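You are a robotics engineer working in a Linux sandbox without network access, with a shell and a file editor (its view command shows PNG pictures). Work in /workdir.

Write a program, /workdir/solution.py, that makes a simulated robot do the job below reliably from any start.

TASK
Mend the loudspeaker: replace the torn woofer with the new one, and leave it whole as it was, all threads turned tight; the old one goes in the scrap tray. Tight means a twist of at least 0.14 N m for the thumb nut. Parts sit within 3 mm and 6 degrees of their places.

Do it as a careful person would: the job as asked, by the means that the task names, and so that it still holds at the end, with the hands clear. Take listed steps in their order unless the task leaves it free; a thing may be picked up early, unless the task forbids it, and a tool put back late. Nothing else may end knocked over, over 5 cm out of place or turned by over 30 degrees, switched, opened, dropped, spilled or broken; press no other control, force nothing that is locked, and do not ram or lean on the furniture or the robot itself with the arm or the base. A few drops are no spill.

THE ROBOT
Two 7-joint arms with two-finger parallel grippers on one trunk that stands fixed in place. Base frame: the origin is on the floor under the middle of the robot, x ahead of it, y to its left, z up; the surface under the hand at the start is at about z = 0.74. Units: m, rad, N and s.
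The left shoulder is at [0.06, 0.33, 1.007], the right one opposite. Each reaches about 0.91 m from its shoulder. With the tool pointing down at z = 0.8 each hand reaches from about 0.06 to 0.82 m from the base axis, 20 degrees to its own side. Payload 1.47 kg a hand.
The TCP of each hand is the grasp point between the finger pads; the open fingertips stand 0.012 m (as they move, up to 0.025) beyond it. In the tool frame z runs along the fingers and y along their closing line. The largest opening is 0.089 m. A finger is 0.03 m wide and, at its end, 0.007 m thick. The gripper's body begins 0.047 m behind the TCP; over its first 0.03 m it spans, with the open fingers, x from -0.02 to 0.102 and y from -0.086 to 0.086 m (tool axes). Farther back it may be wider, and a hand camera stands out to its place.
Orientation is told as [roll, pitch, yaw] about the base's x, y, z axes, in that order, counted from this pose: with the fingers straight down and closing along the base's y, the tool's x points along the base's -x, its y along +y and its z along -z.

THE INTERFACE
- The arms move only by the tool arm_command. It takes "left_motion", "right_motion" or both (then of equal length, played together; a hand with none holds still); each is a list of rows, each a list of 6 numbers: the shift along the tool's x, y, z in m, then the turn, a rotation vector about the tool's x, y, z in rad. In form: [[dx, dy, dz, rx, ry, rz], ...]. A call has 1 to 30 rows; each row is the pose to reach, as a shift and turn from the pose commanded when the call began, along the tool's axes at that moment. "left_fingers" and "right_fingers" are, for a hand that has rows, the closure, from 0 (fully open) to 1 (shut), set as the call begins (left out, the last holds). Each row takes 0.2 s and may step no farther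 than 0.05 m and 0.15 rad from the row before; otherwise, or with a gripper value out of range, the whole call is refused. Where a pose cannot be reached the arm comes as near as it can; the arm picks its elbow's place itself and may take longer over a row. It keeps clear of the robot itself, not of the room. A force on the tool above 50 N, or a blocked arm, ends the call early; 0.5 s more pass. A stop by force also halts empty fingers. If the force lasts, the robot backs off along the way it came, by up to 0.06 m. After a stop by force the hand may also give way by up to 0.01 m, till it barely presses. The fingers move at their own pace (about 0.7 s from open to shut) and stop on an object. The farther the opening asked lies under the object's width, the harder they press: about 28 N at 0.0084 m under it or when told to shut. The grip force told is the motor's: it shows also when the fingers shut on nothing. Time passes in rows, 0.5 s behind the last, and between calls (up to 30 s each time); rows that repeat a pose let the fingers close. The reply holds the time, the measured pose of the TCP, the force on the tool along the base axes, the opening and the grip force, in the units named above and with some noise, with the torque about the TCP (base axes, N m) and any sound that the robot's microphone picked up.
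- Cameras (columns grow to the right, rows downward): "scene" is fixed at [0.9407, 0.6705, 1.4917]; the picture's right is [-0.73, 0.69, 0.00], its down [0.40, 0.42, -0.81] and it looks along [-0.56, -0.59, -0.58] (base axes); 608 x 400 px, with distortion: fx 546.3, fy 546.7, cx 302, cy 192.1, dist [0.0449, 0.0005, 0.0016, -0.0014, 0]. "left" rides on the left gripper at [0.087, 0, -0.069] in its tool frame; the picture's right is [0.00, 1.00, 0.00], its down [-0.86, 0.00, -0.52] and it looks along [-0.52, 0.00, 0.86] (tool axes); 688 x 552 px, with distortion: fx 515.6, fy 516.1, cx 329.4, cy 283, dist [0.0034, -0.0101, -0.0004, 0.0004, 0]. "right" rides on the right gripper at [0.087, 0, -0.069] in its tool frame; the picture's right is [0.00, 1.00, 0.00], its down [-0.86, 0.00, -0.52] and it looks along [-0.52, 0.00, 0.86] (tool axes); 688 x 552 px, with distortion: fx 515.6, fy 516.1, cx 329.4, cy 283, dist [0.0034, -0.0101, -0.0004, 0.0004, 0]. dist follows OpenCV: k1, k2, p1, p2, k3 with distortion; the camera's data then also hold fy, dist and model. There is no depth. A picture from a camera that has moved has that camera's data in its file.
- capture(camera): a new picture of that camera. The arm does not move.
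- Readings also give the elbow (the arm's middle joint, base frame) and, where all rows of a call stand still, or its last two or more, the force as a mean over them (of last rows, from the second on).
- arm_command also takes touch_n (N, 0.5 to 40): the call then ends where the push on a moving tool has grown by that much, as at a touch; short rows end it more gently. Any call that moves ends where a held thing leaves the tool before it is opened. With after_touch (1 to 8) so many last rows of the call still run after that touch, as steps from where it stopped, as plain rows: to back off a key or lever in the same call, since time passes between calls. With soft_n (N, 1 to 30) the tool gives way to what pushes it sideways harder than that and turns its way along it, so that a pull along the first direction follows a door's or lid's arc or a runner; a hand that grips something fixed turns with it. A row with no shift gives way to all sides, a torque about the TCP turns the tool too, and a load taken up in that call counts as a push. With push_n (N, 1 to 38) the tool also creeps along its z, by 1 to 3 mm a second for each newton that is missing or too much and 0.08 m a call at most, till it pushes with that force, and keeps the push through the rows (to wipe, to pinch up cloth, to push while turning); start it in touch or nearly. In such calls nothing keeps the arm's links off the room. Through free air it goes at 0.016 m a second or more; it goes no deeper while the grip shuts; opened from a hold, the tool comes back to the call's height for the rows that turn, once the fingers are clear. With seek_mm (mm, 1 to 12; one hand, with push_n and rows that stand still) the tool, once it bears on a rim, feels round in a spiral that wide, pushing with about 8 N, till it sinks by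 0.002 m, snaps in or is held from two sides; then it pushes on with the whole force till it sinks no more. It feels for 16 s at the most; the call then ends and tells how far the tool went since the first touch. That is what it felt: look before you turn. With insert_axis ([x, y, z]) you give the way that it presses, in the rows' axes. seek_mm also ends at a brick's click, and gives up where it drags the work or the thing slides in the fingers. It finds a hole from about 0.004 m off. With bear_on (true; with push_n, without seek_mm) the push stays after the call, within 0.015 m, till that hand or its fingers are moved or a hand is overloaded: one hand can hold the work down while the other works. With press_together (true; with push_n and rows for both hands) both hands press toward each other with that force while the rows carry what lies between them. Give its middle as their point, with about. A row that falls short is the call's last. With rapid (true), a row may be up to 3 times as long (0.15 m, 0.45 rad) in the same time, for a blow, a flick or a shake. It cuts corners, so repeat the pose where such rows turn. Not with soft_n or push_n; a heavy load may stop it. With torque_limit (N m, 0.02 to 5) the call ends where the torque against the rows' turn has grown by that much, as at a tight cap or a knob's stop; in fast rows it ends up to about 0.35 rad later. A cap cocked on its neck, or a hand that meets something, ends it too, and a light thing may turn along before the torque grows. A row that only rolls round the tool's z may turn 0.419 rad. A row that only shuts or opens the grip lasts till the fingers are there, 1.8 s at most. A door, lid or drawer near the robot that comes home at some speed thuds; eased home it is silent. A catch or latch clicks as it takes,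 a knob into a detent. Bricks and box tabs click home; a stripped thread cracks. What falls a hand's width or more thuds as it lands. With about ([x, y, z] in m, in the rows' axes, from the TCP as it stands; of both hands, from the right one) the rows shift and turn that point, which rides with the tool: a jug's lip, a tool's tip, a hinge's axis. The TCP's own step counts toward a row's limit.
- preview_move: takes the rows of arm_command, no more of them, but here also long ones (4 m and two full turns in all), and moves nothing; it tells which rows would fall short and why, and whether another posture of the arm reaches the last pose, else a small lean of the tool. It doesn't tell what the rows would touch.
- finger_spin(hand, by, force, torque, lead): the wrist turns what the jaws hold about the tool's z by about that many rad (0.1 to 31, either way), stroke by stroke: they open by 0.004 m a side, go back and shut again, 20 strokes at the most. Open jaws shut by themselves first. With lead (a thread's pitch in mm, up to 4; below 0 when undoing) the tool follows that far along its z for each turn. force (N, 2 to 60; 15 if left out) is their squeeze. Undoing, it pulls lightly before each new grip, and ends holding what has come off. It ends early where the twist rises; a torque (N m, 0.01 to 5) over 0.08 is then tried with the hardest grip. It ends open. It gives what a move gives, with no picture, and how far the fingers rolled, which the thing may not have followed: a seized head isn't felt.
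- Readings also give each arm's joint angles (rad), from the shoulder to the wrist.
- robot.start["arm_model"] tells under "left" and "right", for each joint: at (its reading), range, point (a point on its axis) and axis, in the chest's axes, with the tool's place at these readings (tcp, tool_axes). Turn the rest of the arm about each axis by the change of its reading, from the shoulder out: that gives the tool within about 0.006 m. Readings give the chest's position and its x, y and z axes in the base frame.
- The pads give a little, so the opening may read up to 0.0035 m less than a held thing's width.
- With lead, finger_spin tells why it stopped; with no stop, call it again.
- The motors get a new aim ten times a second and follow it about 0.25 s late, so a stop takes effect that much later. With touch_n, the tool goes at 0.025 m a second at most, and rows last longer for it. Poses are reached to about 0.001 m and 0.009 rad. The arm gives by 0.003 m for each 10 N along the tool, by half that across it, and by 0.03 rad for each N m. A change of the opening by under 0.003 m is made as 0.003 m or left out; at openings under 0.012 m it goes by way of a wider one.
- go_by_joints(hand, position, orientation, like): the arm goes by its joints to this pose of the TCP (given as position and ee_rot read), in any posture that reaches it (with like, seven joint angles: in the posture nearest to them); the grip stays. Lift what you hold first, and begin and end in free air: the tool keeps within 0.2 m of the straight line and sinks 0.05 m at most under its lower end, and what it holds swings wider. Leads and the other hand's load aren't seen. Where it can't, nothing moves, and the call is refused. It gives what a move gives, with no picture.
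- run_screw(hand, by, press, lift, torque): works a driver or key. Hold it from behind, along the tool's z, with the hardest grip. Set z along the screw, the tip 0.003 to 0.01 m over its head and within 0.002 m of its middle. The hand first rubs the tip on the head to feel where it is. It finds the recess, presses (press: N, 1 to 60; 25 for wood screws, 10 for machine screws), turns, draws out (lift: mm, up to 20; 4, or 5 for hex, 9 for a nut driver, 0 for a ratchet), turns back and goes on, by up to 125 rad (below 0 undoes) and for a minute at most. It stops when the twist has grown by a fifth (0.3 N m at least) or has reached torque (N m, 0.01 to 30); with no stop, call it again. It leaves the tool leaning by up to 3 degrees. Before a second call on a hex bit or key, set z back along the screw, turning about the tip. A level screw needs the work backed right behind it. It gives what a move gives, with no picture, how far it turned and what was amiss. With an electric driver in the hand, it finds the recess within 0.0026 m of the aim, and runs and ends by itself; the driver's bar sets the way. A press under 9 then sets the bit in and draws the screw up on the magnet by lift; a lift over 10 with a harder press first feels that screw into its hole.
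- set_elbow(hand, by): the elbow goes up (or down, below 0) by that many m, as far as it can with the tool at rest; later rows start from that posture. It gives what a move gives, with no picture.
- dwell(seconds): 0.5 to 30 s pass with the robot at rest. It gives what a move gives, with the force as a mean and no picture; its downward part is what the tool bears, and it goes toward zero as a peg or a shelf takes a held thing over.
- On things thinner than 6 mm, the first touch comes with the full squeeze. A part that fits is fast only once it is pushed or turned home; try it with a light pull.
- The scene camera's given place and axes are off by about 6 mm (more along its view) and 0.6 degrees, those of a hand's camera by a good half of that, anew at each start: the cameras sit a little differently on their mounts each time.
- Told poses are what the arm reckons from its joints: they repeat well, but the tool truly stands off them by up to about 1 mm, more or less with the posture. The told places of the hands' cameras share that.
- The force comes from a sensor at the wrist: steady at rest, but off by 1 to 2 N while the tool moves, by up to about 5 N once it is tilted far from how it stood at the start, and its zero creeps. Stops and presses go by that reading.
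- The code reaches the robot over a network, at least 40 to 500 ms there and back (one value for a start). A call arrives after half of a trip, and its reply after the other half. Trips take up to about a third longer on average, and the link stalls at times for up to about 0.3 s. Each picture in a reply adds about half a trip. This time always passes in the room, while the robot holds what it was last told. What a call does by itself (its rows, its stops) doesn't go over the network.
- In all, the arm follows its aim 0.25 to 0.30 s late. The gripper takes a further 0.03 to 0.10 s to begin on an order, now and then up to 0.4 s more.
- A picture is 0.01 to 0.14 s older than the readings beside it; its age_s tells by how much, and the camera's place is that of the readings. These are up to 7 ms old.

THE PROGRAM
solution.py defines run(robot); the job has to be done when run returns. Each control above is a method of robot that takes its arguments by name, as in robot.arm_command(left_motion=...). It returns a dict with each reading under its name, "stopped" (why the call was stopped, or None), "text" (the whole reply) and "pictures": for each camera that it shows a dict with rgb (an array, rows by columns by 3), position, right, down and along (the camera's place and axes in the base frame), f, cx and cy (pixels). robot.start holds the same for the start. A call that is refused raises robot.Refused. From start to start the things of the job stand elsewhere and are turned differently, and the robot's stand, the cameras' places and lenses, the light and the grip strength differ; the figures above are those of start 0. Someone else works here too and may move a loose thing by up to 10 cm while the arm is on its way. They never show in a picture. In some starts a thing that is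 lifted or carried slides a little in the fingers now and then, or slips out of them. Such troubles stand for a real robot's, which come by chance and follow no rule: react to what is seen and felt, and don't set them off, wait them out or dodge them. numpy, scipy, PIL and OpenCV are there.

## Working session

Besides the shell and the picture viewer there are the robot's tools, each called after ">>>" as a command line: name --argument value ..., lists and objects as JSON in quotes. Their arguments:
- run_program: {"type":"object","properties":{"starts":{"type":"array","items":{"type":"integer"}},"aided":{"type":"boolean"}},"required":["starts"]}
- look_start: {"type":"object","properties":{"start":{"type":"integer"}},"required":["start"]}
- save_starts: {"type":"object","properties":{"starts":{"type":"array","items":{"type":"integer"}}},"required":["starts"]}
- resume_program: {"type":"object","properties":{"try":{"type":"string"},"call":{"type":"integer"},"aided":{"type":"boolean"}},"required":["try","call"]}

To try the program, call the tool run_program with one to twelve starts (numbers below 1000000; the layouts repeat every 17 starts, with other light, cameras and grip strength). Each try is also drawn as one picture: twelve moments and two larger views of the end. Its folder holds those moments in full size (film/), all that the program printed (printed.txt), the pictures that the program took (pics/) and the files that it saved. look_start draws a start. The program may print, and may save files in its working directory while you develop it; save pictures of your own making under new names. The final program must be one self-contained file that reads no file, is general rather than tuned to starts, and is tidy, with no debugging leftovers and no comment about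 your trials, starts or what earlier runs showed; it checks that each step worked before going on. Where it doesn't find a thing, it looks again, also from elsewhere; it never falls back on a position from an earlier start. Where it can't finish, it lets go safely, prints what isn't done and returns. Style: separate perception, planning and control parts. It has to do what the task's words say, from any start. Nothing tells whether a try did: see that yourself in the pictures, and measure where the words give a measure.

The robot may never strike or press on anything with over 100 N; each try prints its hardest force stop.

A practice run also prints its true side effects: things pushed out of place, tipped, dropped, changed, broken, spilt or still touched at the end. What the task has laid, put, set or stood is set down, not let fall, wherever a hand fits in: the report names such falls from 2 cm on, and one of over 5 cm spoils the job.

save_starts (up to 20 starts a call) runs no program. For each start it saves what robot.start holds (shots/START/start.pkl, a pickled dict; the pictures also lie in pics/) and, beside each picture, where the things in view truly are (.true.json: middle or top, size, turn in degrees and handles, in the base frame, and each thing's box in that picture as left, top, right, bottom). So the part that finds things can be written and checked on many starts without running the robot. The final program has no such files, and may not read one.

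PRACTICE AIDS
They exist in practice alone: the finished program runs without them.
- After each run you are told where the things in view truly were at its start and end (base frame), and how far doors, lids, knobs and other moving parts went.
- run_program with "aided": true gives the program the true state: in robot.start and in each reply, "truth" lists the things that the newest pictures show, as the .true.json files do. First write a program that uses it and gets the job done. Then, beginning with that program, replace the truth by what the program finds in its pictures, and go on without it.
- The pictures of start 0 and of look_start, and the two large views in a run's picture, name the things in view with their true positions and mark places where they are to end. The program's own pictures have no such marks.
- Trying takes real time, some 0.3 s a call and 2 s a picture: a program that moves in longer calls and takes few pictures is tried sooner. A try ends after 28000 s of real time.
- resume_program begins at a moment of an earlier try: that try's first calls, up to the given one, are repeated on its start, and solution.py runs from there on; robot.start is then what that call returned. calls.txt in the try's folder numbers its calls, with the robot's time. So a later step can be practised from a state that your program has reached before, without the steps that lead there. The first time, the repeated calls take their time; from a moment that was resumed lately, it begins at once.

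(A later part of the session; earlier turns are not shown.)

View /workdir/tmp/m.png

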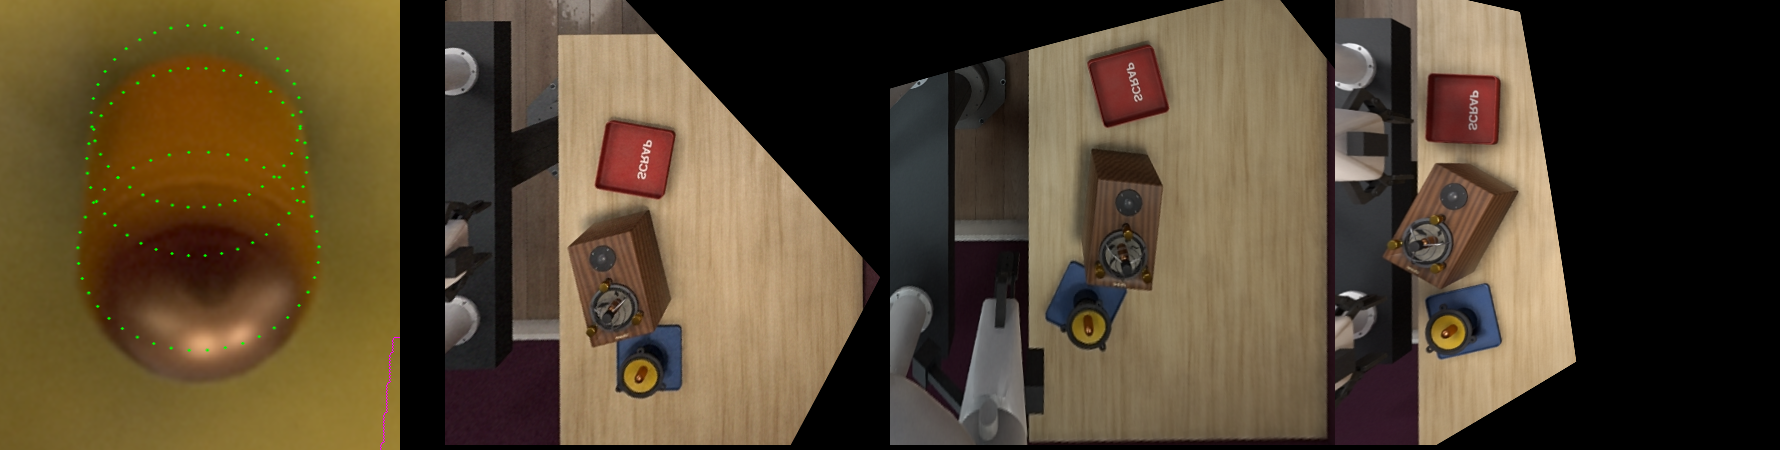

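```bash
cd /workdir; ls; ls src runs; cat src/a_head.py; cat src/b_see.py
```

```text
base.py
cam.py
ex1.py
ex2.py
geo.py
lg.sh
mont.py
pics
pt.py
runs
shots
solution.py
src
start0
t1.py
t10.py
t11.py
t2.py
t3.py
t4.py
t5.py
t6.py
t7.py
t8.py
t9.py
tmp
vw.py
runs:
002_start0
003_start0
004_start0
005_start0
005_start10
005_start15
005_start7
006_start0
006_start1
006_start10
006_start14
006_start16
006_start2
006_start7
006_start9
007_start0
007_start1
007_start15
007_start2
007_start3
007_start4
007_start5

src:
a_head.py
b_see.py
"""Replace a loudspeaker's torn woofer with the new one.

The file has three parts: perception (edge models of the parts, fitted to the
pictures), planning (reach, wrist angles, places to put things) and control
(moves of one arm, and the job's steps built from them).
"""
from collections import namedtuple

import cv2
import numpy as np
from scipy.spatial.transform import Rotation

UP = np.array([0.0, 0.0, 1.0])
THIRDS = np.radians([0.0, 120.0, 240.0])


def heading(angle):
    return np.array([np.cos(angle), np.sin(angle), 0.0])


def wrap(angle, period=2 * np.pi):
    return (angle + period / 2) % period - period / 2


def turn(vector):
    return Rotation.from_rotvec(vector).as_matrix()


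def at_height(point, z):
    return np.array([point[0], point[1], z])


def apart(a, b):
    """Distance of two points as seen from above."""
    return float(np.hypot(a[0] - b[0], a[1] - b[1]))


class Pose(namedtuple("Pose", "p R")):
    """A place p and axes R."""

    @staticmethod
    def level(point, yaw=0.0):
        return Pose(np.array(point, float), turn(yaw * UP))

    def __matmul__(self, other):
        return Pose(self.p + self.R @ other.p, self.R @ other.R)

    def inverse(self):
        return Pose(-self.R.T @ self.p, self.R.T)

    def point(self, local):
        return self.p + np.asarray(local, float) @ self.R.T

    def nudged(self, step):
        """Shifted along its own axes by step[:3] and turned about them by step[3:]."""
        return self @ Pose(np.array(step[:3], float), turn(step[3:]))

    @property
    def yaw(self):
        return float(np.arctan2(self.R[1, 0], self.R[0, 0]))

    @property
    def tilt(self):
        return float(np.arccos(np.clip(self.R[2, 2], -1, 1)))


# --------------------------------------------------------------------------
# The parts
#
# The cabinet's frame lies in its baffle, on the woofer's axis, with x toward
# the tweeter. The frames of woofer, guard and nut lie in their seating faces.
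# --------------------------------------------------------------------------

TABLE_Z = 0.74
CABINET_HEIGHT = 0.122
CABINET_BACK, CABINET_FRONT, CABINET_SIDE = -0.083, 0.167, 0.0775
STUDS = np.array([0.062 * heading(a) for a in THIRDS])
STUD_HEIGHT = 0.013
FLANGE = 0.004              # thickness of a woofer's flange
WOOFER_DEPTH = 0.056        # from the flange down to the magnet's foot
KNOB_TOP = 0.037
NUT_SEAT = 0.006            # a tight nut's foot, over the baffle
NUT_LOOSE = 0.012           # the foot of a nut that only rests on its stud
NUT_HEIGHT = 0.018
TRAY_FLOOR, TRAY_RIM, TRAY_HALF = 0.004, 0.025, 0.09
PITCH = 0.001


def arc(radius, z, count, centre=(0, 0), span=(0, 2 * np.pi), wall=0.0):
    """Edge points as rows of place, outward normal and the height of the wall below them."""
    angles = span[0] + (span[1] - span[0]) * (np.arange(count) + 0.5) / count
    normals = np.array([heading(a) for a in angles])
    return np.c_[at_height(centre, z) + radius * normals, normals, np.full(count, wall)]


def rectangle(back, front, side, z, pitch=0.009):
    corners = np.array([[front, -side, z], [front, side, z], [back, side, z], [back, -side, z]])
    rows = []
    for a, b in zip(corners, np.roll(corners, -1, axis=0)):
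        length = np.linalg.norm(b - a)
        along = (b - a) / length
        for s in np.linspace(0.015, length - 0.015, int(length / pitch)):
            rows.append(np.r_[a + s * along, np.cross(along, UP), 0.0])
    return np.array(rows)


def eared_rim(z, wall):
    rim = [arc(0.0565, z, 20, span=(a + 0.22, a + 1.87), wall=wall) for a in THIRDS]
    ears = [arc(0.009, z, 12, stud, (a - 1.9, a + 1.9), wall) for a, stud in zip(THIRDS, STUDS)]
    return np.vstack(rim + ears)


def raised(edges, z):
    return edges + np.r_[z * UP, np.zeros(4)]


BOX_EDGES = np.vstack([rectangle(-0.0823, 0.166, 0.0768, -0.0027),
                       arc(0.0307, 0.002, 36, (0.1192, 0), wall=0.002)])
STUD_EDGES = np.vstack([arc(0.0021, STUD_HEIGHT, 10, stud) for stud in STUDS])
POCKET_EDGES = arc(0.0461, 0.0, 60)
WOOFER_EDGES = np.vstack([eared_rim(0.0036, 0.0036), arc(0.0418, 0.0032, 60)])
RING_EDGES = np.vstack([arc(0.0496, 0.0017, 54), eared_rim(0.0017, 0.0)])
KNOB_EDGES = arc(0.0109, 0.0363, 24)
NUT_EDGES = np.vstack([arc(0.0101, 0.0174, 32), arc(0.0105, 0.0166, 24, wall=0.0095)])

# What the cabinet looks like at each stage of the job.
CABINET_EDGES = {
    "guard": np.vstack([BOX_EDGES, raised(RING_EDGES[:114], FLANGE), raised(KNOB_EDGES, FLANGE)]),
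    "woofer": np.vstack([BOX_EDGES, WOOFER_EDGES, STUD_EDGES]),
    "empty": np.vstack([BOX_EDGES, POCKET_EDGES, STUD_EDGES]),
}

# name; edges; the height of the plane in which most of them lie; the turn after which the part
# looks the same; the TCP's height over the part's frame in a grip; the width in that grip.
Part = namedtuple("Part", "name edges plane period grip width")
NEW_WOOFER = Part("new woofer", WOOFER_EDGES, 0.003, THIRDS[1], 0.027, 0.0236)
OLD_WOOFER = NEW_WOOFER._replace(name="torn woofer")
GUARD = Part("guard", np.vstack([RING_EDGES, KNOB_EDGES]), 0.0017, THIRDS[1], 0.0518, 0.0226)
NUT = Part("thumb nut", NUT_EDGES, 0.0174, 0.0, 0.0305, 0.0212)
SCRAP_TRAY = Part("scrap tray", rectangle(-0.089, 0.089, 0.089, 0.024), 0.024, np.pi / 2, None, None)


def cabinet_part(stage):
    return Part("cabinet", CABINET_EDGES[stage], 0.0, 2 * np.pi, None, None)


# --------------------------------------------------------------------------
# Perception
# --------------------------------------------------------------------------

HAND_CAMERA = Pose(np.array([0.087, 0.0, -0.069]),
                   np.array([[0, 1, 0], [-0.857, 0, -0.516], [-0.516, 0, 0.857]]).T)
MOUNT_SPREAD = np.r_[[0.003] * 3, [0.006] * 3]
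ON_A_TOP = np.array([0.01, 0.01, 0.0005, 0.0, 0.0, 0.1])      # how far a fit may move a part,
ANY_WAY = np.array([0.01, 0.01, 0.01, 0.1, 0.1, 0.1])         # along and about its own axes

# A part as found: its pose, how well the picture's edges agree (0 to 1), the share in view.
Sighting = namedtuple("Sighting", "pose agreement share")


def fingertip(opening):
    """How far the fingertips stand beyond the TCP."""
    return 0.025 - 0.013 * (max(opening - 0.025, 0) / 0.064) ** 2


def slants(tones, floor):
    """Per pixel, the direction of the edge as a doubled angle, damped where it is faint."""
    gx = cv2.Sobel(tones, cv2.CV_32F, 1, 0, scale=0.125)
    gy = cv2.Sobel(tones, cv2.CV_32F, 0, 1, scale=0.125)
    xx, yy, xy = (gx * gx).sum(2), (gy * gy).sum(2), (gx * gy).sum(2)
    return np.dstack([xx - yy, 2 * xy]) / (xx + yy + floor ** 2)[..., None]


def doubled(normals):
    x, y = normals[:, 0], normals[:, 1]
    return np.c_[x * x - y * y, 2 * x * y]


def sample(image, pixels):
    return cv2.remap(image, pixels.astype(np.float32), None, cv2.INTER_LINEAR)


class Picture:
    """A picture with its camera. `mount` corrects the camera's told pose."""

    def __init__(self, shot, mount=None, opening=None):
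        self.shot = shot
        self.mount = np.zeros(6) if mount is None else mount
        u, _, vt = np.linalg.svd(np.array([shot["right"], shot["down"], shot["along"]], float).T)
        self.told = Pose(np.array(shot["position"], float), u @ vt)
        logs = np.log(cv2.GaussianBlur(shot["rgb"].astype(np.float32), (0, 0), 0.9) + 20)
        red, green, blue = cv2.split(logs)
        self.tones = np.dstack([logs.mean(2), red - blue, green - (red + blue) / 2])
        self.slants = slants(self.tones, 0.015)
        self.clear = np.ones(logs.shape[:2], np.uint8)
        if opening is not None:
            self._hide_fingers(opening)

    def _hide_fingers(self, opening):
        tip = fingertip(opening)
        finger = np.array([[0.012, 0, tip], [0.012, 0.007, tip], [-0.014, 0, tip],
                           [-0.016, 0, tip - 0.03], [-0.016, 0, -0.03], [0.012, 0.016, tip - 0.04],
                           [0.012, 0.022, tip - 0.06]]) + [0, opening / 2, 0]
        for side in (-1, 1):
            pixels = self._lens(HAND_CAMERA.inverse().point(finger * [1, side, 1]))
            cv2.fillConvexPoly(self.clear, cv2.convexHull(pixels.round().astype(np.int32)), 0)
        self.clear = cv2.erode(self.clear, np.ones((13, 13), np.uint8))

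    def _lens(self, points):
        shot = self.shot
        k1, k2, p1, p2, k3 = shot.get("dist", np.zeros(5))
        depth = np.maximum(points[..., 2], 1e-4)
        x, y = (np.clip(points[..., i] / depth, -1.5, 1.5) for i in (0, 1))
        r = x * x + y * y
        u = x * k + 2 * p1 * x * y + p2 * (r + 2 * x * x)
        v = y * k + p1 * (r + 2 * y * y) + 2 * p2 * x * y
        return np.stack([shot["cx"] + shot["f"] * u, shot["cy"] + shot.get("fy", shot["f"]) * v], -1)

    def camera(self, mount=None):
        return self.told.nudged(self.mount if mount is None else mount)

    def project(self, points, mount=None):
        return self._lens(self.camera(mount).inverse().point(points))

    def in_view(self, pixels):
        return sample(self.clear, pixels) > 0

    def colours(self, points):
        """The colours at those of the points that are in view."""
        pixels = self.project(points)[None]
        return sample(self.shot["rgb"], pixels)[self.in_view(pixels)].astype(float)

    def from_above(self, centre, half, grain):
        """The tones of a level square round centre (columns along x, rows along y), and what of it is in view."""
        steps = grain * np.arange(-round(half / grain), round(half / grain) + 1)
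        x, y = np.meshgrid(steps, steps)
        pixels = self.project(centre + np.dstack([x, y, 0 * x]))
        blur = 0.4 * grain * self.shot["f"] / np.linalg.norm(self.told.p - centre)
        return sample(cv2.GaussianBlur(self.tones, (0, 0), blur), pixels), self.in_view(pixels)

    def trace(self, edges, pose):
        """Where the edges should show: their points in the part's frame, pixels and pixel normals."""
        facing = ((pose.inverse().point(self.camera().p) - edges[:, :3]) * edges[:, 3:6]).sum(1) > 0
        points = edges[:, :3] - np.outer(facing * edges[:, 6], UP)
        pixels = self.project(pose.point(points))
        along = self.project(pose.point(points + 1e-4 * np.cross(UP, edges[:, 3:6]))) - pixels
        along /= np.linalg.norm(along, axis=1, keepdims=True) + 1e-12
        return points, pixels, along[:, ::-1] * [1, -1]

    def nearest_edges(self, pixels, normals, reach):
        """The best edge within reach along each normal, and a weight for it."""
        steps = np.arange(-reach - 1, reach + 1.01, 0.5)
        line = pixels[:, None] + normals[:, None] * steps[None, :, None]
        along = (normals[:, ::-1] * [1, -1])[:, None]
        profile = sum(sample(self.tones, line + k * along) for k in (-1.5, 0, 1.5)) / 3
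        slope, steps = np.linalg.norm(profile[:, 2:] - profile[:, :-2], axis=2), steps[2:-2]
        before, here, after = slope[:, :-2], slope[:, 1:-1], slope[:, 2:]
        merit = here * (here >= before) * (here > after) * np.exp(-(steps / reach) ** 2)
        best = np.arange(len(pixels)), merit.argmax(1)
        a, b, c = before[best], here[best], after[best]
        offset = steps[best[1]] + 0.25 * (a - c) / np.minimum(a - 2 * b + c, -1e-6)
        found = (merit[best] > 0) & self.in_view(line).all(1)
        return pixels + normals * (found * offset)[:, None], found * b * b / (b * b + 0.03 ** 2)


def judge(pictures, edges, pose):
    marks = []
    for picture in pictures:
        _, pixels, normals = picture.trace(edges, pose)
        agree = (sample(picture.slants, pixels[None])[0] * doubled(normals)).sum(1)
        marks.extend(agree[picture.in_view(pixels[None])[0]])
    return Sighting(pose, float(np.mean(marks)) if marks else 0.0, len(marks) / len(edges) / len(pictures))


def narrowing(reach):
    """Search widths in pixels, from reach down."""
    return [3, 3] if reach <= 3 else [reach] + narrowing(int(0.7 * reach))


def refine(pictures, edges, guess, spread=ON_A_TOP, reaches=narrowing(8), calibrate=False):
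    """Fit the edges to the pictures. With calibrate, the mount that they share is fitted too."""
    spread = np.r_[spread, MOUNT_SPREAD * calibrate]
    free = np.flatnonzero(spread)
    state = np.r_[np.zeros(6), pictures[0].mount]
    for reach in reaches:
        matches = []
        for picture in pictures:
            points, pixels, normals = picture.trace(edges, guess.nudged(state[:6]))
            matches.append((picture, points, normals, *picture.nearest_edges(pixels, normals, reach)))

        def misses(x):
            pose = guess.nudged(x[:6])
            return np.concatenate([((picture.project(pose.point(points), x[6:]) - found) * normals).sum(1)
                                   for picture, points, normals, found, _ in matches])

        miss, trust = misses(state), np.concatenate([match[-1] for match in matches])
        slopes = np.array([(misses(state + 1e-5 * np.eye(12)[i]) - miss) / 1e-5 for i in free]).T
        prior, step = spread[free] ** -2.0, np.zeros(len(free))
        for _ in range(6):
            weight = trust / (1 + (4 * (miss + slopes @ step) / reach) ** 2) / (reach / 2) ** 2
            step = np.linalg.solve(slopes.T @ (slopes * weight[:, None]) + np.diag(prior),
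                                   -slopes.T @ (weight * miss) - prior * state[free])
        state[free] += step
        for picture in pictures:
            picture.mount = state[6:].copy()
    return judge(pictures, edges, guess.nudged(state[:6]))


def candidates(picture, part, centre, radius, count):
    """Level poses at centre's height, within radius of it, where the part's flat edges show best.

    Also tells by about how many pixels they may be off.
    """
    edges = part.edges[np.abs(part.edges[:, 2] - part.plane) < 0.007]
    extent = np.hypot(edges[:, 0], edges[:, 1]).max()
    pixel = np.linalg.norm(picture.told.p - centre) / picture.shot["f"]
    grain = max(pixel, extent / 60, radius / 160)
    span, margin = round(radius / grain), round(extent / grain) + 1
    tones, seen = picture.from_above(centre + part.plane * UP, (span + margin) * grain, grain)
    field = slants(tones, 0.02) * cv2.erode(seen.astype(np.uint8), np.ones((5, 5), np.uint8))[..., None]
    field = cv2.GaussianBlur(field, (0, 0), 0.8)
    best = np.full((2 * span + 1,) * 2, -np.inf)
    best_yaw = np.zeros_like(best)
    for yaw in np.linspace(0, part.period, int(part.period / 0.06) + 1, endpoint=False):
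        spin = turn(yaw * UP)
        columns, rows = ((edges[:, :3] @ spin.T)[:, :2] / grain).round().astype(int).T + margin
        template = np.zeros((2 * margin + 1, 2 * margin + 1, 2), np.float32)
        np.add.at(template, (rows, columns), doubled(edges[:, 3:6] @ spin.T))
        score = cv2.matchTemplate(field, template, cv2.TM_CCORR)
        best_yaw[score > best] = yaw
        best = np.maximum(best, score)
    poses = []
    for _ in range(count):
        row, column = np.unravel_index(best.argmax(), best.shape)
        poses.append(Pose.level(centre + grain * np.array([column - span, row - span, 0]), best_yaw[row, column]))
        cv2.circle(best, (int(column), int(row)), max(3, margin // 3), -1e9, -1)
    return poses, max(5, round(2.5 * grain / pixel))


def hue_shares(picture, pose, radii, z):
    """Of a ring on a part: the shares that are yellow and red."""
    rgb = picture.colours(pose.point(np.vstack([arc(r, z, 24)[:, :3] for r in radii])))
    if len(rgb) == 0:
        return 0.0, 0.0
    red, green, blue = rgb.T
    return np.mean((blue < 0.5 * green) & (green > 0.5 * red)), np.mean((green < 0.5 * red) & (blue > 0.6 * green))


def coloured_as(picture, part, pose):
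    if part is NEW_WOOFER:
        return hue_shares(picture, pose, (0.03, 0.037), 0.0)[0] > 0.5
    if part is OLD_WOOFER:
        return hue_shares(picture, pose, (0.03, 0.037), 0.0)[0] < 0.2
    if part is SCRAP_TRAY:
        return hue_shares(picture, pose, (0.06, 0.075), TRAY_FLOOR)[1] > 0.4
    return True


def detect(picture, part, centre, radius, spread=ON_A_TOP):
    """The best sighting of the part at centre's height and within radius of it, or None."""
    guesses, reach = candidates(picture, part, centre, radius, 4)
    found = [refine([picture], part.edges, guess, spread, narrowing(reach)) for guess in guesses]
    found = [s for s in found if s.share > 0.4 and coloured_as(picture, part, s.pose)]
    return max(found, key=lambda s: s.agreement * s.share ** 0.5, default=None)


def pose_in_hand(picture, part, tool, expected):
    """The best sighting of a held part, which may have slid or swung between the pads."""
    spread = np.array([0.004, 0.0005, 0.004, 0.0, 0.3, 0.0]) if part is NUT else ANY_WAY
    best = refine([picture], part.edges, expected, spread, narrowing(6))
    if best.agreement > 0.8:
        return best
    pads = tool @ Pose.level([0, 0, 0.02])
    grasp = pads.inverse() @ expected
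    for swing in np.radians([0, -12, 12, -28, 28, -45, 45]):
        for along, down in ((0, 0), (-0.003, 0), (0.003, 0), (0, 0.004), (-0.005, 0.002), (0.005, 0.002)):
            guess = pads.nudged([along, 0, down, 0, swing, 0]) @ grasp
            found = refine([picture], part.edges, guess, spread, narrowing(12))
            if found.share > 0.4 and found.agreement > best.agreement + 0.02:
                best = found
    return best
```

```bash
cd /workdir; cat base.py; cat pt.py; cat vw.py; cat lg.sh
```

```text
import numpy as np, pickle, time, cv2, traceback
from scipy.spatial.transform import Rotation as Rot
np.set_printoptions(precision=4, suppress=True, linewidth=200)
R0 = np.diag([-1.0, 1.0, -1.0])
LOG = open('log.txt', 'w', buffering=1)
def log(*a): print(*a, file=LOG)
def rpy(r, p, y):
    return Rot.from_euler('xyz', [r, p, y]).as_matrix() @ R0
def wrap(a): return (a+np.pi)%(2*np.pi)-np.pi
def home_yaw(p): return np.arctan2(p[1]-0.33, p[0]-0.06)+np.pi
def U(a): return np.array([np.cos(a), np.sin(a), 0])
Z = np.array([0,0,1.0])
class Arm:
    n = 0
    def __init__(s, robot, side):
        s.robot, s.side = robot, side
        s.take(robot.start); s.sync(); s.f0 = np.zeros(3)
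    def take(s, r):
        s.r = r
        s.p = np.array(r[s.side+'_position']); s.R = rpy(*r[s.side+'_ee_rot'])
        s.f = np.array(r.get(s.side+'_mean force', r[s.side+'_contact_force'])); s.m = np.array(r[s.side+'_moment'])
        s.w = r[s.side+'_grip_width']; s.q = r[s.side+'_joint angles']
        return r
    def sync(s): s.cp, s.cR = s.p.copy(), s.R.copy()
    @property
    def yaw(s): return np.arctan2(-s.cR[1,0], -s.cR[0,0])
    def cmd(s, rows, width=None, tag='cmd', **kw):
        rows = [[float(v) for v in r] for r in rows]
        a = {s.side+'_motion': rows}
        if width is not None: a[s.side+'_fingers'] = float(np.clip(1-width/0.089,0,1))
        r = s.take(s.robot.arm_command(**a, **kw))
        if r['stopped'] or 'out of reach' in r['text'] or 'push_n' in kw: s.sync()
        else: s.cp, s.cR = s.cp + s.cR@rows[-1][:3], s.cR@Rot.from_rotvec(rows[-1][3:]).as_matrix()
        s.show(tag)
        return r
    def move(s, p, R=None, width=None, step=0.04, hold=0, **kw):
        R = s.cR if R is None else R
        d = s.cR.T @ (np.array(p) - s.cp); rv = Rot.from_matrix(s.cR.T @ R).as_rotvec()
        n = min(30-hold, max(1, int(np.ceil(max(np.linalg.norm(d)/step, np.linalg.norm(rv)/0.14)))))
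        rows = [np.r_[d, rv]*(i+1)/n for i in range(n)]
        return s.cmd(rows+[rows[-1]]*hold, width, 'move %s'%np.array(p), **kw)
    def roll(s, a, dz=0, width=None, step=0.41, pre=0, **kw):
        k = int(np.ceil(abs(a)/step))
        return s.cmd([[0]*6]*pre+[[0,0,dz*(i+1)/k,0,0,a*(i+1)/k] for i in range(k)], width, 'roll %.2f'%a, **kw)
    def go(s, p, yaw, width=None):
        da = wrap(yaw-home_yaw(p)) - wrap(s.yaw-home_yaw(s.cp)) + wrap(home_yaw(p)-home_yaw(s.cp))
        if abs(da) > 0.6: s.roll(-(da - np.clip(da,-0.3,0.3)))
        s.move(p, rpy(0,0,yaw), width)
    def settle(s, p, yaw):
        for i in range(3):
            e = np.array(p)-s.p
            if np.linalg.norm(e) < 0.0005: break
            s.move(s.cp+e*0.8)
    def joints(s, p, yaw):
        s.call('go_by_joints', hand='left', position=[float(v) for v in p], orientation=[0,0,float(wrap(yaw))], like=[float(np.pi-home_yaw(p)),0.1,0,1.8,0,1.2,float(wrap(yaw-home_yaw(p)))])
        s.cp, s.cR = np.array(p,float), rpy(0,0,yaw)
    def grip(s, width):
        return s.cmd([[0]*6], width, 'grip')
    def call(s, name, **kw):
        r = s.take(getattr(s.robot, name)(**kw)); s.sync(); s.show(name); return r
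    def show(s, tag):
        r = s.r
        extra = [l for l in r['text'].split('\n') if not l.startswith(('left_','right_','chest','clock','truth', 'left joints allow','stopped'))]
        log(tag, 't', r['clock'], 'p', s.p, r[s.side+'_ee_rot'], 'F', s.f, 'M', s.m, 'w', s.w, r[s.side+'_grip_force'], 'q7', s.q[6], r['stopped'] or '', extra or '')
    def snap(s, name, camera=None):
        r = s.robot.capture(camera=camera or s.side)
        pic = dict(r['pictures'][camera or s.side]); pic['png'] = cv2.imencode('.png', pic.pop('rgb'))[1]
        Arm.n += 1
        pickle.dump(dict(pic=pic, truth=r.get('truth'), p=s.p, R=s.R, w=s.w, q=s.q), open('v%03d_%s.pkl'%(Arm.n,name),'wb'))
        log('  snap', Arm.n, name)
        for t in r.get('truth', []):
            if 'centre' in t: T.setdefault(t['name'], []); 
        for k in T:
            if truth(r,k): T[k] = truth(r,k)
        return r
T = {}
def truth(r, name):
    return [t for t in r['truth'] if t['name']==name and 'centre' in t]
def tr(name):
    log('     true', name, [(t['centre'], t['yaw'], t['tilt']) for t in T[name]])
def axis(t):
    return np.array(t['centre']) - 0.007*U(np.radians(t['yaw']))
import sys, glob, pickle, json, time
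exec(open('src/a_head.py').read()+open('src/b_see.py').read())
from vw import loadv, sheet
np.set_printoptions(precision=4, suppress=True, linewidth=200)
def overlay(pic,items,sc=1.0,text=''):
    im=cv2.resize((255*(pic.shot['rgb']/255.)**0.7).astype(np.uint8),None,fx=sc,fy=sc,interpolation=cv2.INTER_CUBIC if sc>1 else cv2.INTER_AREA)
    cs,_=cv2.findContours(cv2.resize(pic.clear,None,fx=sc,fy=sc),cv2.RETR_LIST,cv2.CHAIN_APPROX_SIMPLE); cv2.drawContours(im,cs,-1,(255,0,255),1)
    for e,pose in items:
        for q in pic.trace(e,pose)[1]: cv2.circle(im,tuple((((q+.5)*sc-.5)*16).round().astype(int).tolist()),14,(0,255,0),-1,cv2.LINE_AA,4)
    cv2.putText(im,text,(4,14),0,0.45,(255,255,0),1)
    return im
def true_poses(tr,name):
    out=[]
    for t in tr:
        if t['name']!=name or ('centre' not in t and name!='scrap tray'): continue
        a=np.radians(t['yaw']); c=np.array(t.get('centre',t.get('top')))
        if name=='speaker cabinet': p=at_height(c-0.042*heading(a),0.862)
        elif 'woofer' in name: p=c-0.007*heading(a)+0.0187*UP
        elif 'guard' in name: p=c-0.007*heading(a)-0.0185*UP
        elif 'nut' in name: p=c-0.009*UP
        else: p=at_height(c,0.74)
        out.append((Pose.level(p,a),t.get('tilt',0)))
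    return out
def err(s,t,period):
    if s is None: return 'NONE'
    return '%5.1f %5.1fz %5.1f° a%.2f s%.2f'%(1000*apart(s.pose.p,t.p),1000*(s.pose.p[2]-t.p[2]),np.degrees(wrap(s.pose.yaw-t.yaw,period or 1e-9)),s.agreement,s.share)
import sys, glob, pickle, cv2, numpy as np
def loadv(f):
    d = pickle.load(open(f,'rb')); d['pic']['rgb'] = cv2.imdecode(d['pic']['png'],1); return d
def sheet(ims, cols, out='tmp/m.png'):
    H=max(i.shape[0] for i in ims); W=max(i.shape[1] for i in ims)
    ims=[cv2.copyMakeBorder(i,0,H-i.shape[0],0,W-i.shape[1],0) for i in ims]
    while len(ims)%cols: ims.append(ims[0]*0)
    cv2.imwrite(out,np.vstack([np.hstack(ims[i:i+cols]) for i in range(0,len(ims),cols)])[:,:,::-1])
if __name__=='__main__':
    cols=int(sys.argv[1]); sc=float(sys.argv[2]); ims=[]
    for pat in sys.argv[3:]:
        for f in sorted(glob.glob('runs/'+pat+'.pkl')):
            im=cv2.resize(loadv(f)['pic']['rgb'],None,fx=sc,fy=sc,interpolation=cv2.INTER_AREA)
            cv2.putText(im,f[5:-4],(4,14),0,0.45,(255,255,0),1); ims.append(im)
    sheet(ims,cols)
#!/bin/bash
# usage: lg.sh run from to
sed -n "$2,$3p" runs/$1/log.txt | sed -E 's/ +/ /g; s/\[ /[/g; s/ \]/]/g; s/stops so far: [0-9]+, the hardest at [0-9]+ N//; s/ M \[[^ ]+ [^ ]+ ([^]]+)\]/ Mz \1/; s/\[(-?[0-9.]+), (-?[0-9.]+), (-?[0-9.]+)\] F/y\3 F/' | cut -c1-${4:-170}
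```

```bash
cd /workdir; cat solution.py | sed -n 1,400p
```

```text
import numpy as np, pickle, time, cv2, traceback
from scipy.spatial.transform import Rotation as Rot
np.set_printoptions(precision=4, suppress=True, linewidth=200)
R0 = np.diag([-1.0, 1.0, -1.0])
LOG = open('log.txt', 'w', buffering=1)
def log(*a): print(*a, file=LOG)
def rpy(r, p, y):
    return Rot.from_euler('xyz', [r, p, y]).as_matrix() @ R0
def wrap(a): return (a+np.pi)%(2*np.pi)-np.pi
def home_yaw(p): return np.arctan2(p[1]-0.33, p[0]-0.06)+np.pi
def U(a): return np.array([np.cos(a), np.sin(a), 0])
Z = np.array([0,0,1.0])
class Arm:
    n = 0
    def __init__(s, robot, side):
        s.robot, s.side = robot, side
        s.take(robot.start); s.sync(); s.f0 = np.zeros(3)
    def take(s, r):
        s.r = r
        s.p = np.array(r[s.side+'_position']); s.R = rpy(*r[s.side+'_ee_rot'])
        s.f = np.array(r.get(s.side+'_mean force', r[s.side+'_contact_force'])); s.m = np.array(r[s.side+'_moment'])
        s.w = r[s.side+'_grip_width']; s.q = r[s.side+'_joint angles']
        return r
    def sync(s): s.cp, s.cR = s.p.copy(), s.R.copy()
    @property
    def yaw(s): return np.arctan2(-s.cR[1,0], -s.cR[0,0])
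    def cmd(s, rows, width=None, tag='cmd', **kw):
        rows = [[float(v) for v in r] for r in rows]
        a = {s.side+'_motion': rows}
        if width is not None: a[s.side+'_fingers'] = float(np.clip(1-width/0.089,0,1))
        r = s.take(s.robot.arm_command(**a, **kw))
        if r['stopped'] or 'out of reach' in r['text'] or 'push_n' in kw: s.sync()
        else: s.cp, s.cR = s.cp + s.cR@rows[-1][:3], s.cR@Rot.from_rotvec(rows[-1][3:]).as_matrix()
        s.show(tag)
        return r
    def move(s, p, R=None, width=None, step=0.04, hold=0, **kw):
        R = s.cR if R is None else R
        d = s.cR.T @ (np.array(p) - s.cp); rv = Rot.from_matrix(s.cR.T @ R).as_rotvec()
        n = min(30-hold, max(1, int(np.ceil(max(np.linalg.norm(d)/step, np.linalg.norm(rv)/0.14)))))
        rows = [np.r_[d, rv]*(i+1)/n for i in range(n)]
        return s.cmd(rows+[rows[-1]]*hold, width, 'move %s'%np.array(p), **kw)
    def roll(s, a, dz=0, width=None, step=0.41, pre=0, **kw):
        k = int(np.ceil(abs(a)/step))
        return s.cmd([[0]*6]*pre+[[0,0,dz*(i+1)/k,0,0,a*(i+1)/k] for i in range(k)], width, 'roll %.2f'%a, **kw)
    def go(s, p, yaw, width=None):
        da = wrap(yaw-home_yaw(p)) - wrap(s.yaw-home_yaw(s.cp)) + wrap(home_yaw(p)-home_yaw(s.cp))
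        if abs(da) > 0.6: s.roll(-(da - np.clip(da,-0.3,0.3)))
        s.move(p, rpy(0,0,yaw), width)
    def settle(s, p, yaw):
        for i in range(3):
            e = np.array(p)-s.p
            if np.linalg.norm(e) < 0.0005: break
            s.move(s.cp+e*0.8)
    def joints(s, p, yaw):
        s.call('go_by_joints', hand='left', position=[float(v) for v in p], orientation=[0,0,float(wrap(yaw))], like=[float(np.pi-home_yaw(p)),0.1,0,1.8,0,1.2,float(wrap(yaw-home_yaw(p)))])
        s.cp, s.cR = np.array(p,float), rpy(0,0,yaw)
    def grip(s, width):
        return s.cmd([[0]*6], width, 'grip')
    def call(s, name, **kw):
        r = s.take(getattr(s.robot, name)(**kw)); s.sync(); s.show(name); return r
    def show(s, tag):
        r = s.r
        extra = [l for l in r['text'].split('\n') if not l.startswith(('left_','right_','chest','clock','truth', 'left joints allow','stopped'))]
        log(tag, 't', r['clock'], 'p', s.p, r[s.side+'_ee_rot'], 'F', s.f, 'M', s.m, 'w', s.w, r[s.side+'_grip_force'], 'q7', s.q[6], r['stopped'] or '', extra or '')
    def snap(s, name, camera=None):
        r = s.robot.capture(camera=camera or s.side)
        pic = dict(r['pictures'][camera or s.side]); pic['png'] = cv2.imencode('.png', pic.pop('rgb'))[1]
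        Arm.n += 1
        pickle.dump(dict(pic=pic, truth=r.get('truth'), p=s.p, R=s.R, w=s.w, q=s.q), open('v%03d_%s.pkl'%(Arm.n,name),'wb'))
        log('  snap', Arm.n, name)
        for t in r.get('truth', []):
            if 'centre' in t: T.setdefault(t['name'], []); 
        for k in T:
            if truth(r,k): T[k] = truth(r,k)
        return r
T = {}
def truth(r, name):
    return [t for t in r['truth'] if t['name']==name and 'centre' in t]
def tr(name):
    log('     true', name, [(t['centre'], t['yaw'], t['tilt']) for t in T[name]])
def axis(t):
    return np.array(t['centre']) - 0.007*U(np.radians(t['yaw']))
def run(robot):
    try: job(robot)
    except Exception: log(traceback.format_exc()); print('EXC')
def job(robot):
    L = Arm(robot,'left'); Rr = Arm(robot,'right')
    mode = {0.4323:'fine',0.3403:'fast',0.3455:'spin',0.3588:'offset',0.3482:'offset2',0.3558:'drag',0.4028:'medium'}[robot.start['left_position'][0]]
    log(mode)
    Rr.move([0.25,-0.45,1.1], rpy(0,0,0))
    L.joints([0.42,0.33,1.2], np.pi); L.snap('survey'); L.snap('scene','scene')
    def studs():
        N = np.array([t['centre'] for t in T['thumb nut']])*[1,1,0]
        return N.mean(0), N
    c, N = studs()
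    def span(n, c):
        w = np.linspace(-2.85,2.85,115); a = np.arctan2(*(c-n)[1::-1])
        ok = w[np.abs(np.cos(home_yaw(n)+w-a))>0.6]
        return home_yaw(n)+ok[0], ok[-1]-ok[0]
    if mode == 'drag':
        for r in (0.68,0.69,0.70,0.71,0.72):
            p = np.array([0.06+r,0.33,0.905]); d = L.cR.T@(p-L.cp)
            log(r, robot.preview_move(left_motion=[[float(v) for v in d]+[0,0,0]])['text'])
        d = (c-[0.06,0.33,0]); d /= np.linalg.norm(d); y = home_yaw(c)+np.pi/2
        L.joints(c+0.96*Z, y); L.grip(0.034); L.snap('a'); L.move(c+0.9178*Z, step=0.01); L.grip(0)
        for i in range(4): L.move(L.cp-0.01*d, step=0.003); 
        L.snap('b'); tr('speaker cabinet')
        L.move(L.cp+0.003*d); L.grip(0.034); L.move(L.cp+0.05*Z); L.snap('c'); tr('speaker cabinet')
        c, N = studs(); n = N[np.argmax(N[:,0])]
    else:
        n = N[np.argmin(np.abs(np.linalg.norm(N-[0.06,0.33,0],axis=1)-0.5))]
    y0, S = span(n, c); log(n, y0, S)
    L.joints(n+0.96*Z, home_yaw(n)); L.go(n+0.94*Z, y0, 0.029); L.settle(n+0.94*Z, y0); L.move(L.cp*[1,1,0]+0.9045*Z)
    def back(a, dz):
        k = int(np.ceil(abs(a)/0.41))
        L.cmd([[0]*6]*2+[[0,0,-0.017,0,0,0]]+[[0,0,-0.017,0,0,a*(j+1)/k] for j in range(k)]+[[0,0,-0.017,0,0,a],[0,0,dz,0,0,a],[0,0,dz,0,0,a]], 0.029, tag='back')
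    def stroke(a, pull):
        k = int(np.ceil(abs(a)/0.41)); dz = a/2/np.pi*0.001
        L.grip(0)
        L.cmd([[0,0,dz*(j+1)/k,0,0,a*(j+1)/k] for j in range(k)]+([[0,0,dz-pull,0,0,a]]*3 if pull else []), tag='stroke')
        return -(dz-pull)
    if mode in ('fine','fast','spin','medium','drag'):
        L.grip(0)
        if mode == 'fine':
            for j in range(10): L.roll(-0.04)
            L.roll(-2.6, -0.0004)
        else: L.roll(-3.0, -0.0004)
        L.snap('loose'); tr('thumb nut')
        if mode == 'drag':
            L.roll(3.0-S, -0.0004); back(S, 0.0008); stroke(-S, 0.0025)
        if mode == 'fine':
            L.roll(2.2, 0.0004)
            for j in range(40): L.roll(0.05)
        if mode in ('fast', 'medium'):
            L.grip(0.029); L.roll(3.0-S); L.grip(0)
            L.roll(S, 0.0005, step=0.41 if mode=='fast' else 0.19, torque_limit=0.08); L.snap('x'); tr('thumb nut')
            L.roll(0.6, step=0.03, torque_limit=0.1); L.call('dwell', seconds=0.5); L.snap('x'); tr('thumb nut')
            L.roll(0.6, step=0.03, torque_limit=0.1); L.call('dwell', seconds=0.5)
        if mode == 'spin':
            L.grip(0.029)
            L.call('finger_spin', hand='left', by=6, lead=1.0, force=30, torque=0.2); L.snap('x'); tr('thumb nut')
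            L.grip(0); L.roll(0.6, step=0.03, torque_limit=0.2); L.call('dwell', seconds=0.5)
        L.snap('end'); tr('thumb nut')
        return
    f0 = L.f.copy()
    for i in range(11):
        dz = stroke(-S, 0.0025)
        if L.f[2]-f0[2] > -1.8: break
        back(S, dz)
    L.move(L.cp+0.006*Z); L.snap('off'); tr('thumb nut')
    base = L.cp*[1,1,0]; top = L.cp[2]
    for off in ([0.001,0.002,0.003,0.004] if mode=='offset' else [-0.0015,-0.0025,-0.0035]):
        log('OFFSET', off)
        p = base + off*U(L.yaw + (0 if mode=='offset' else np.pi/2))
        L.move(p+top*Z); L.settle(p+top*Z, 0); L.move(L.cp-0.014*Z, step=0.001, touch_n=2); L.move(L.cp-0.001*Z, hold=2); L.snap('on'); tr('thumb nut')
        L.roll(3.0, 0.0005); L.snap('on'); tr('thumb nut')
        L.move(L.cp+0.0035*Z, hold=2); L.move(L.cp-0.0025*Z)
        L.roll(-3.5, -0.0008); L.move(L.cp+0.006*Z, step=0.002, touch_n=4); L.snap('off'); tr('thumb nut'); L.roll(0.5)
```

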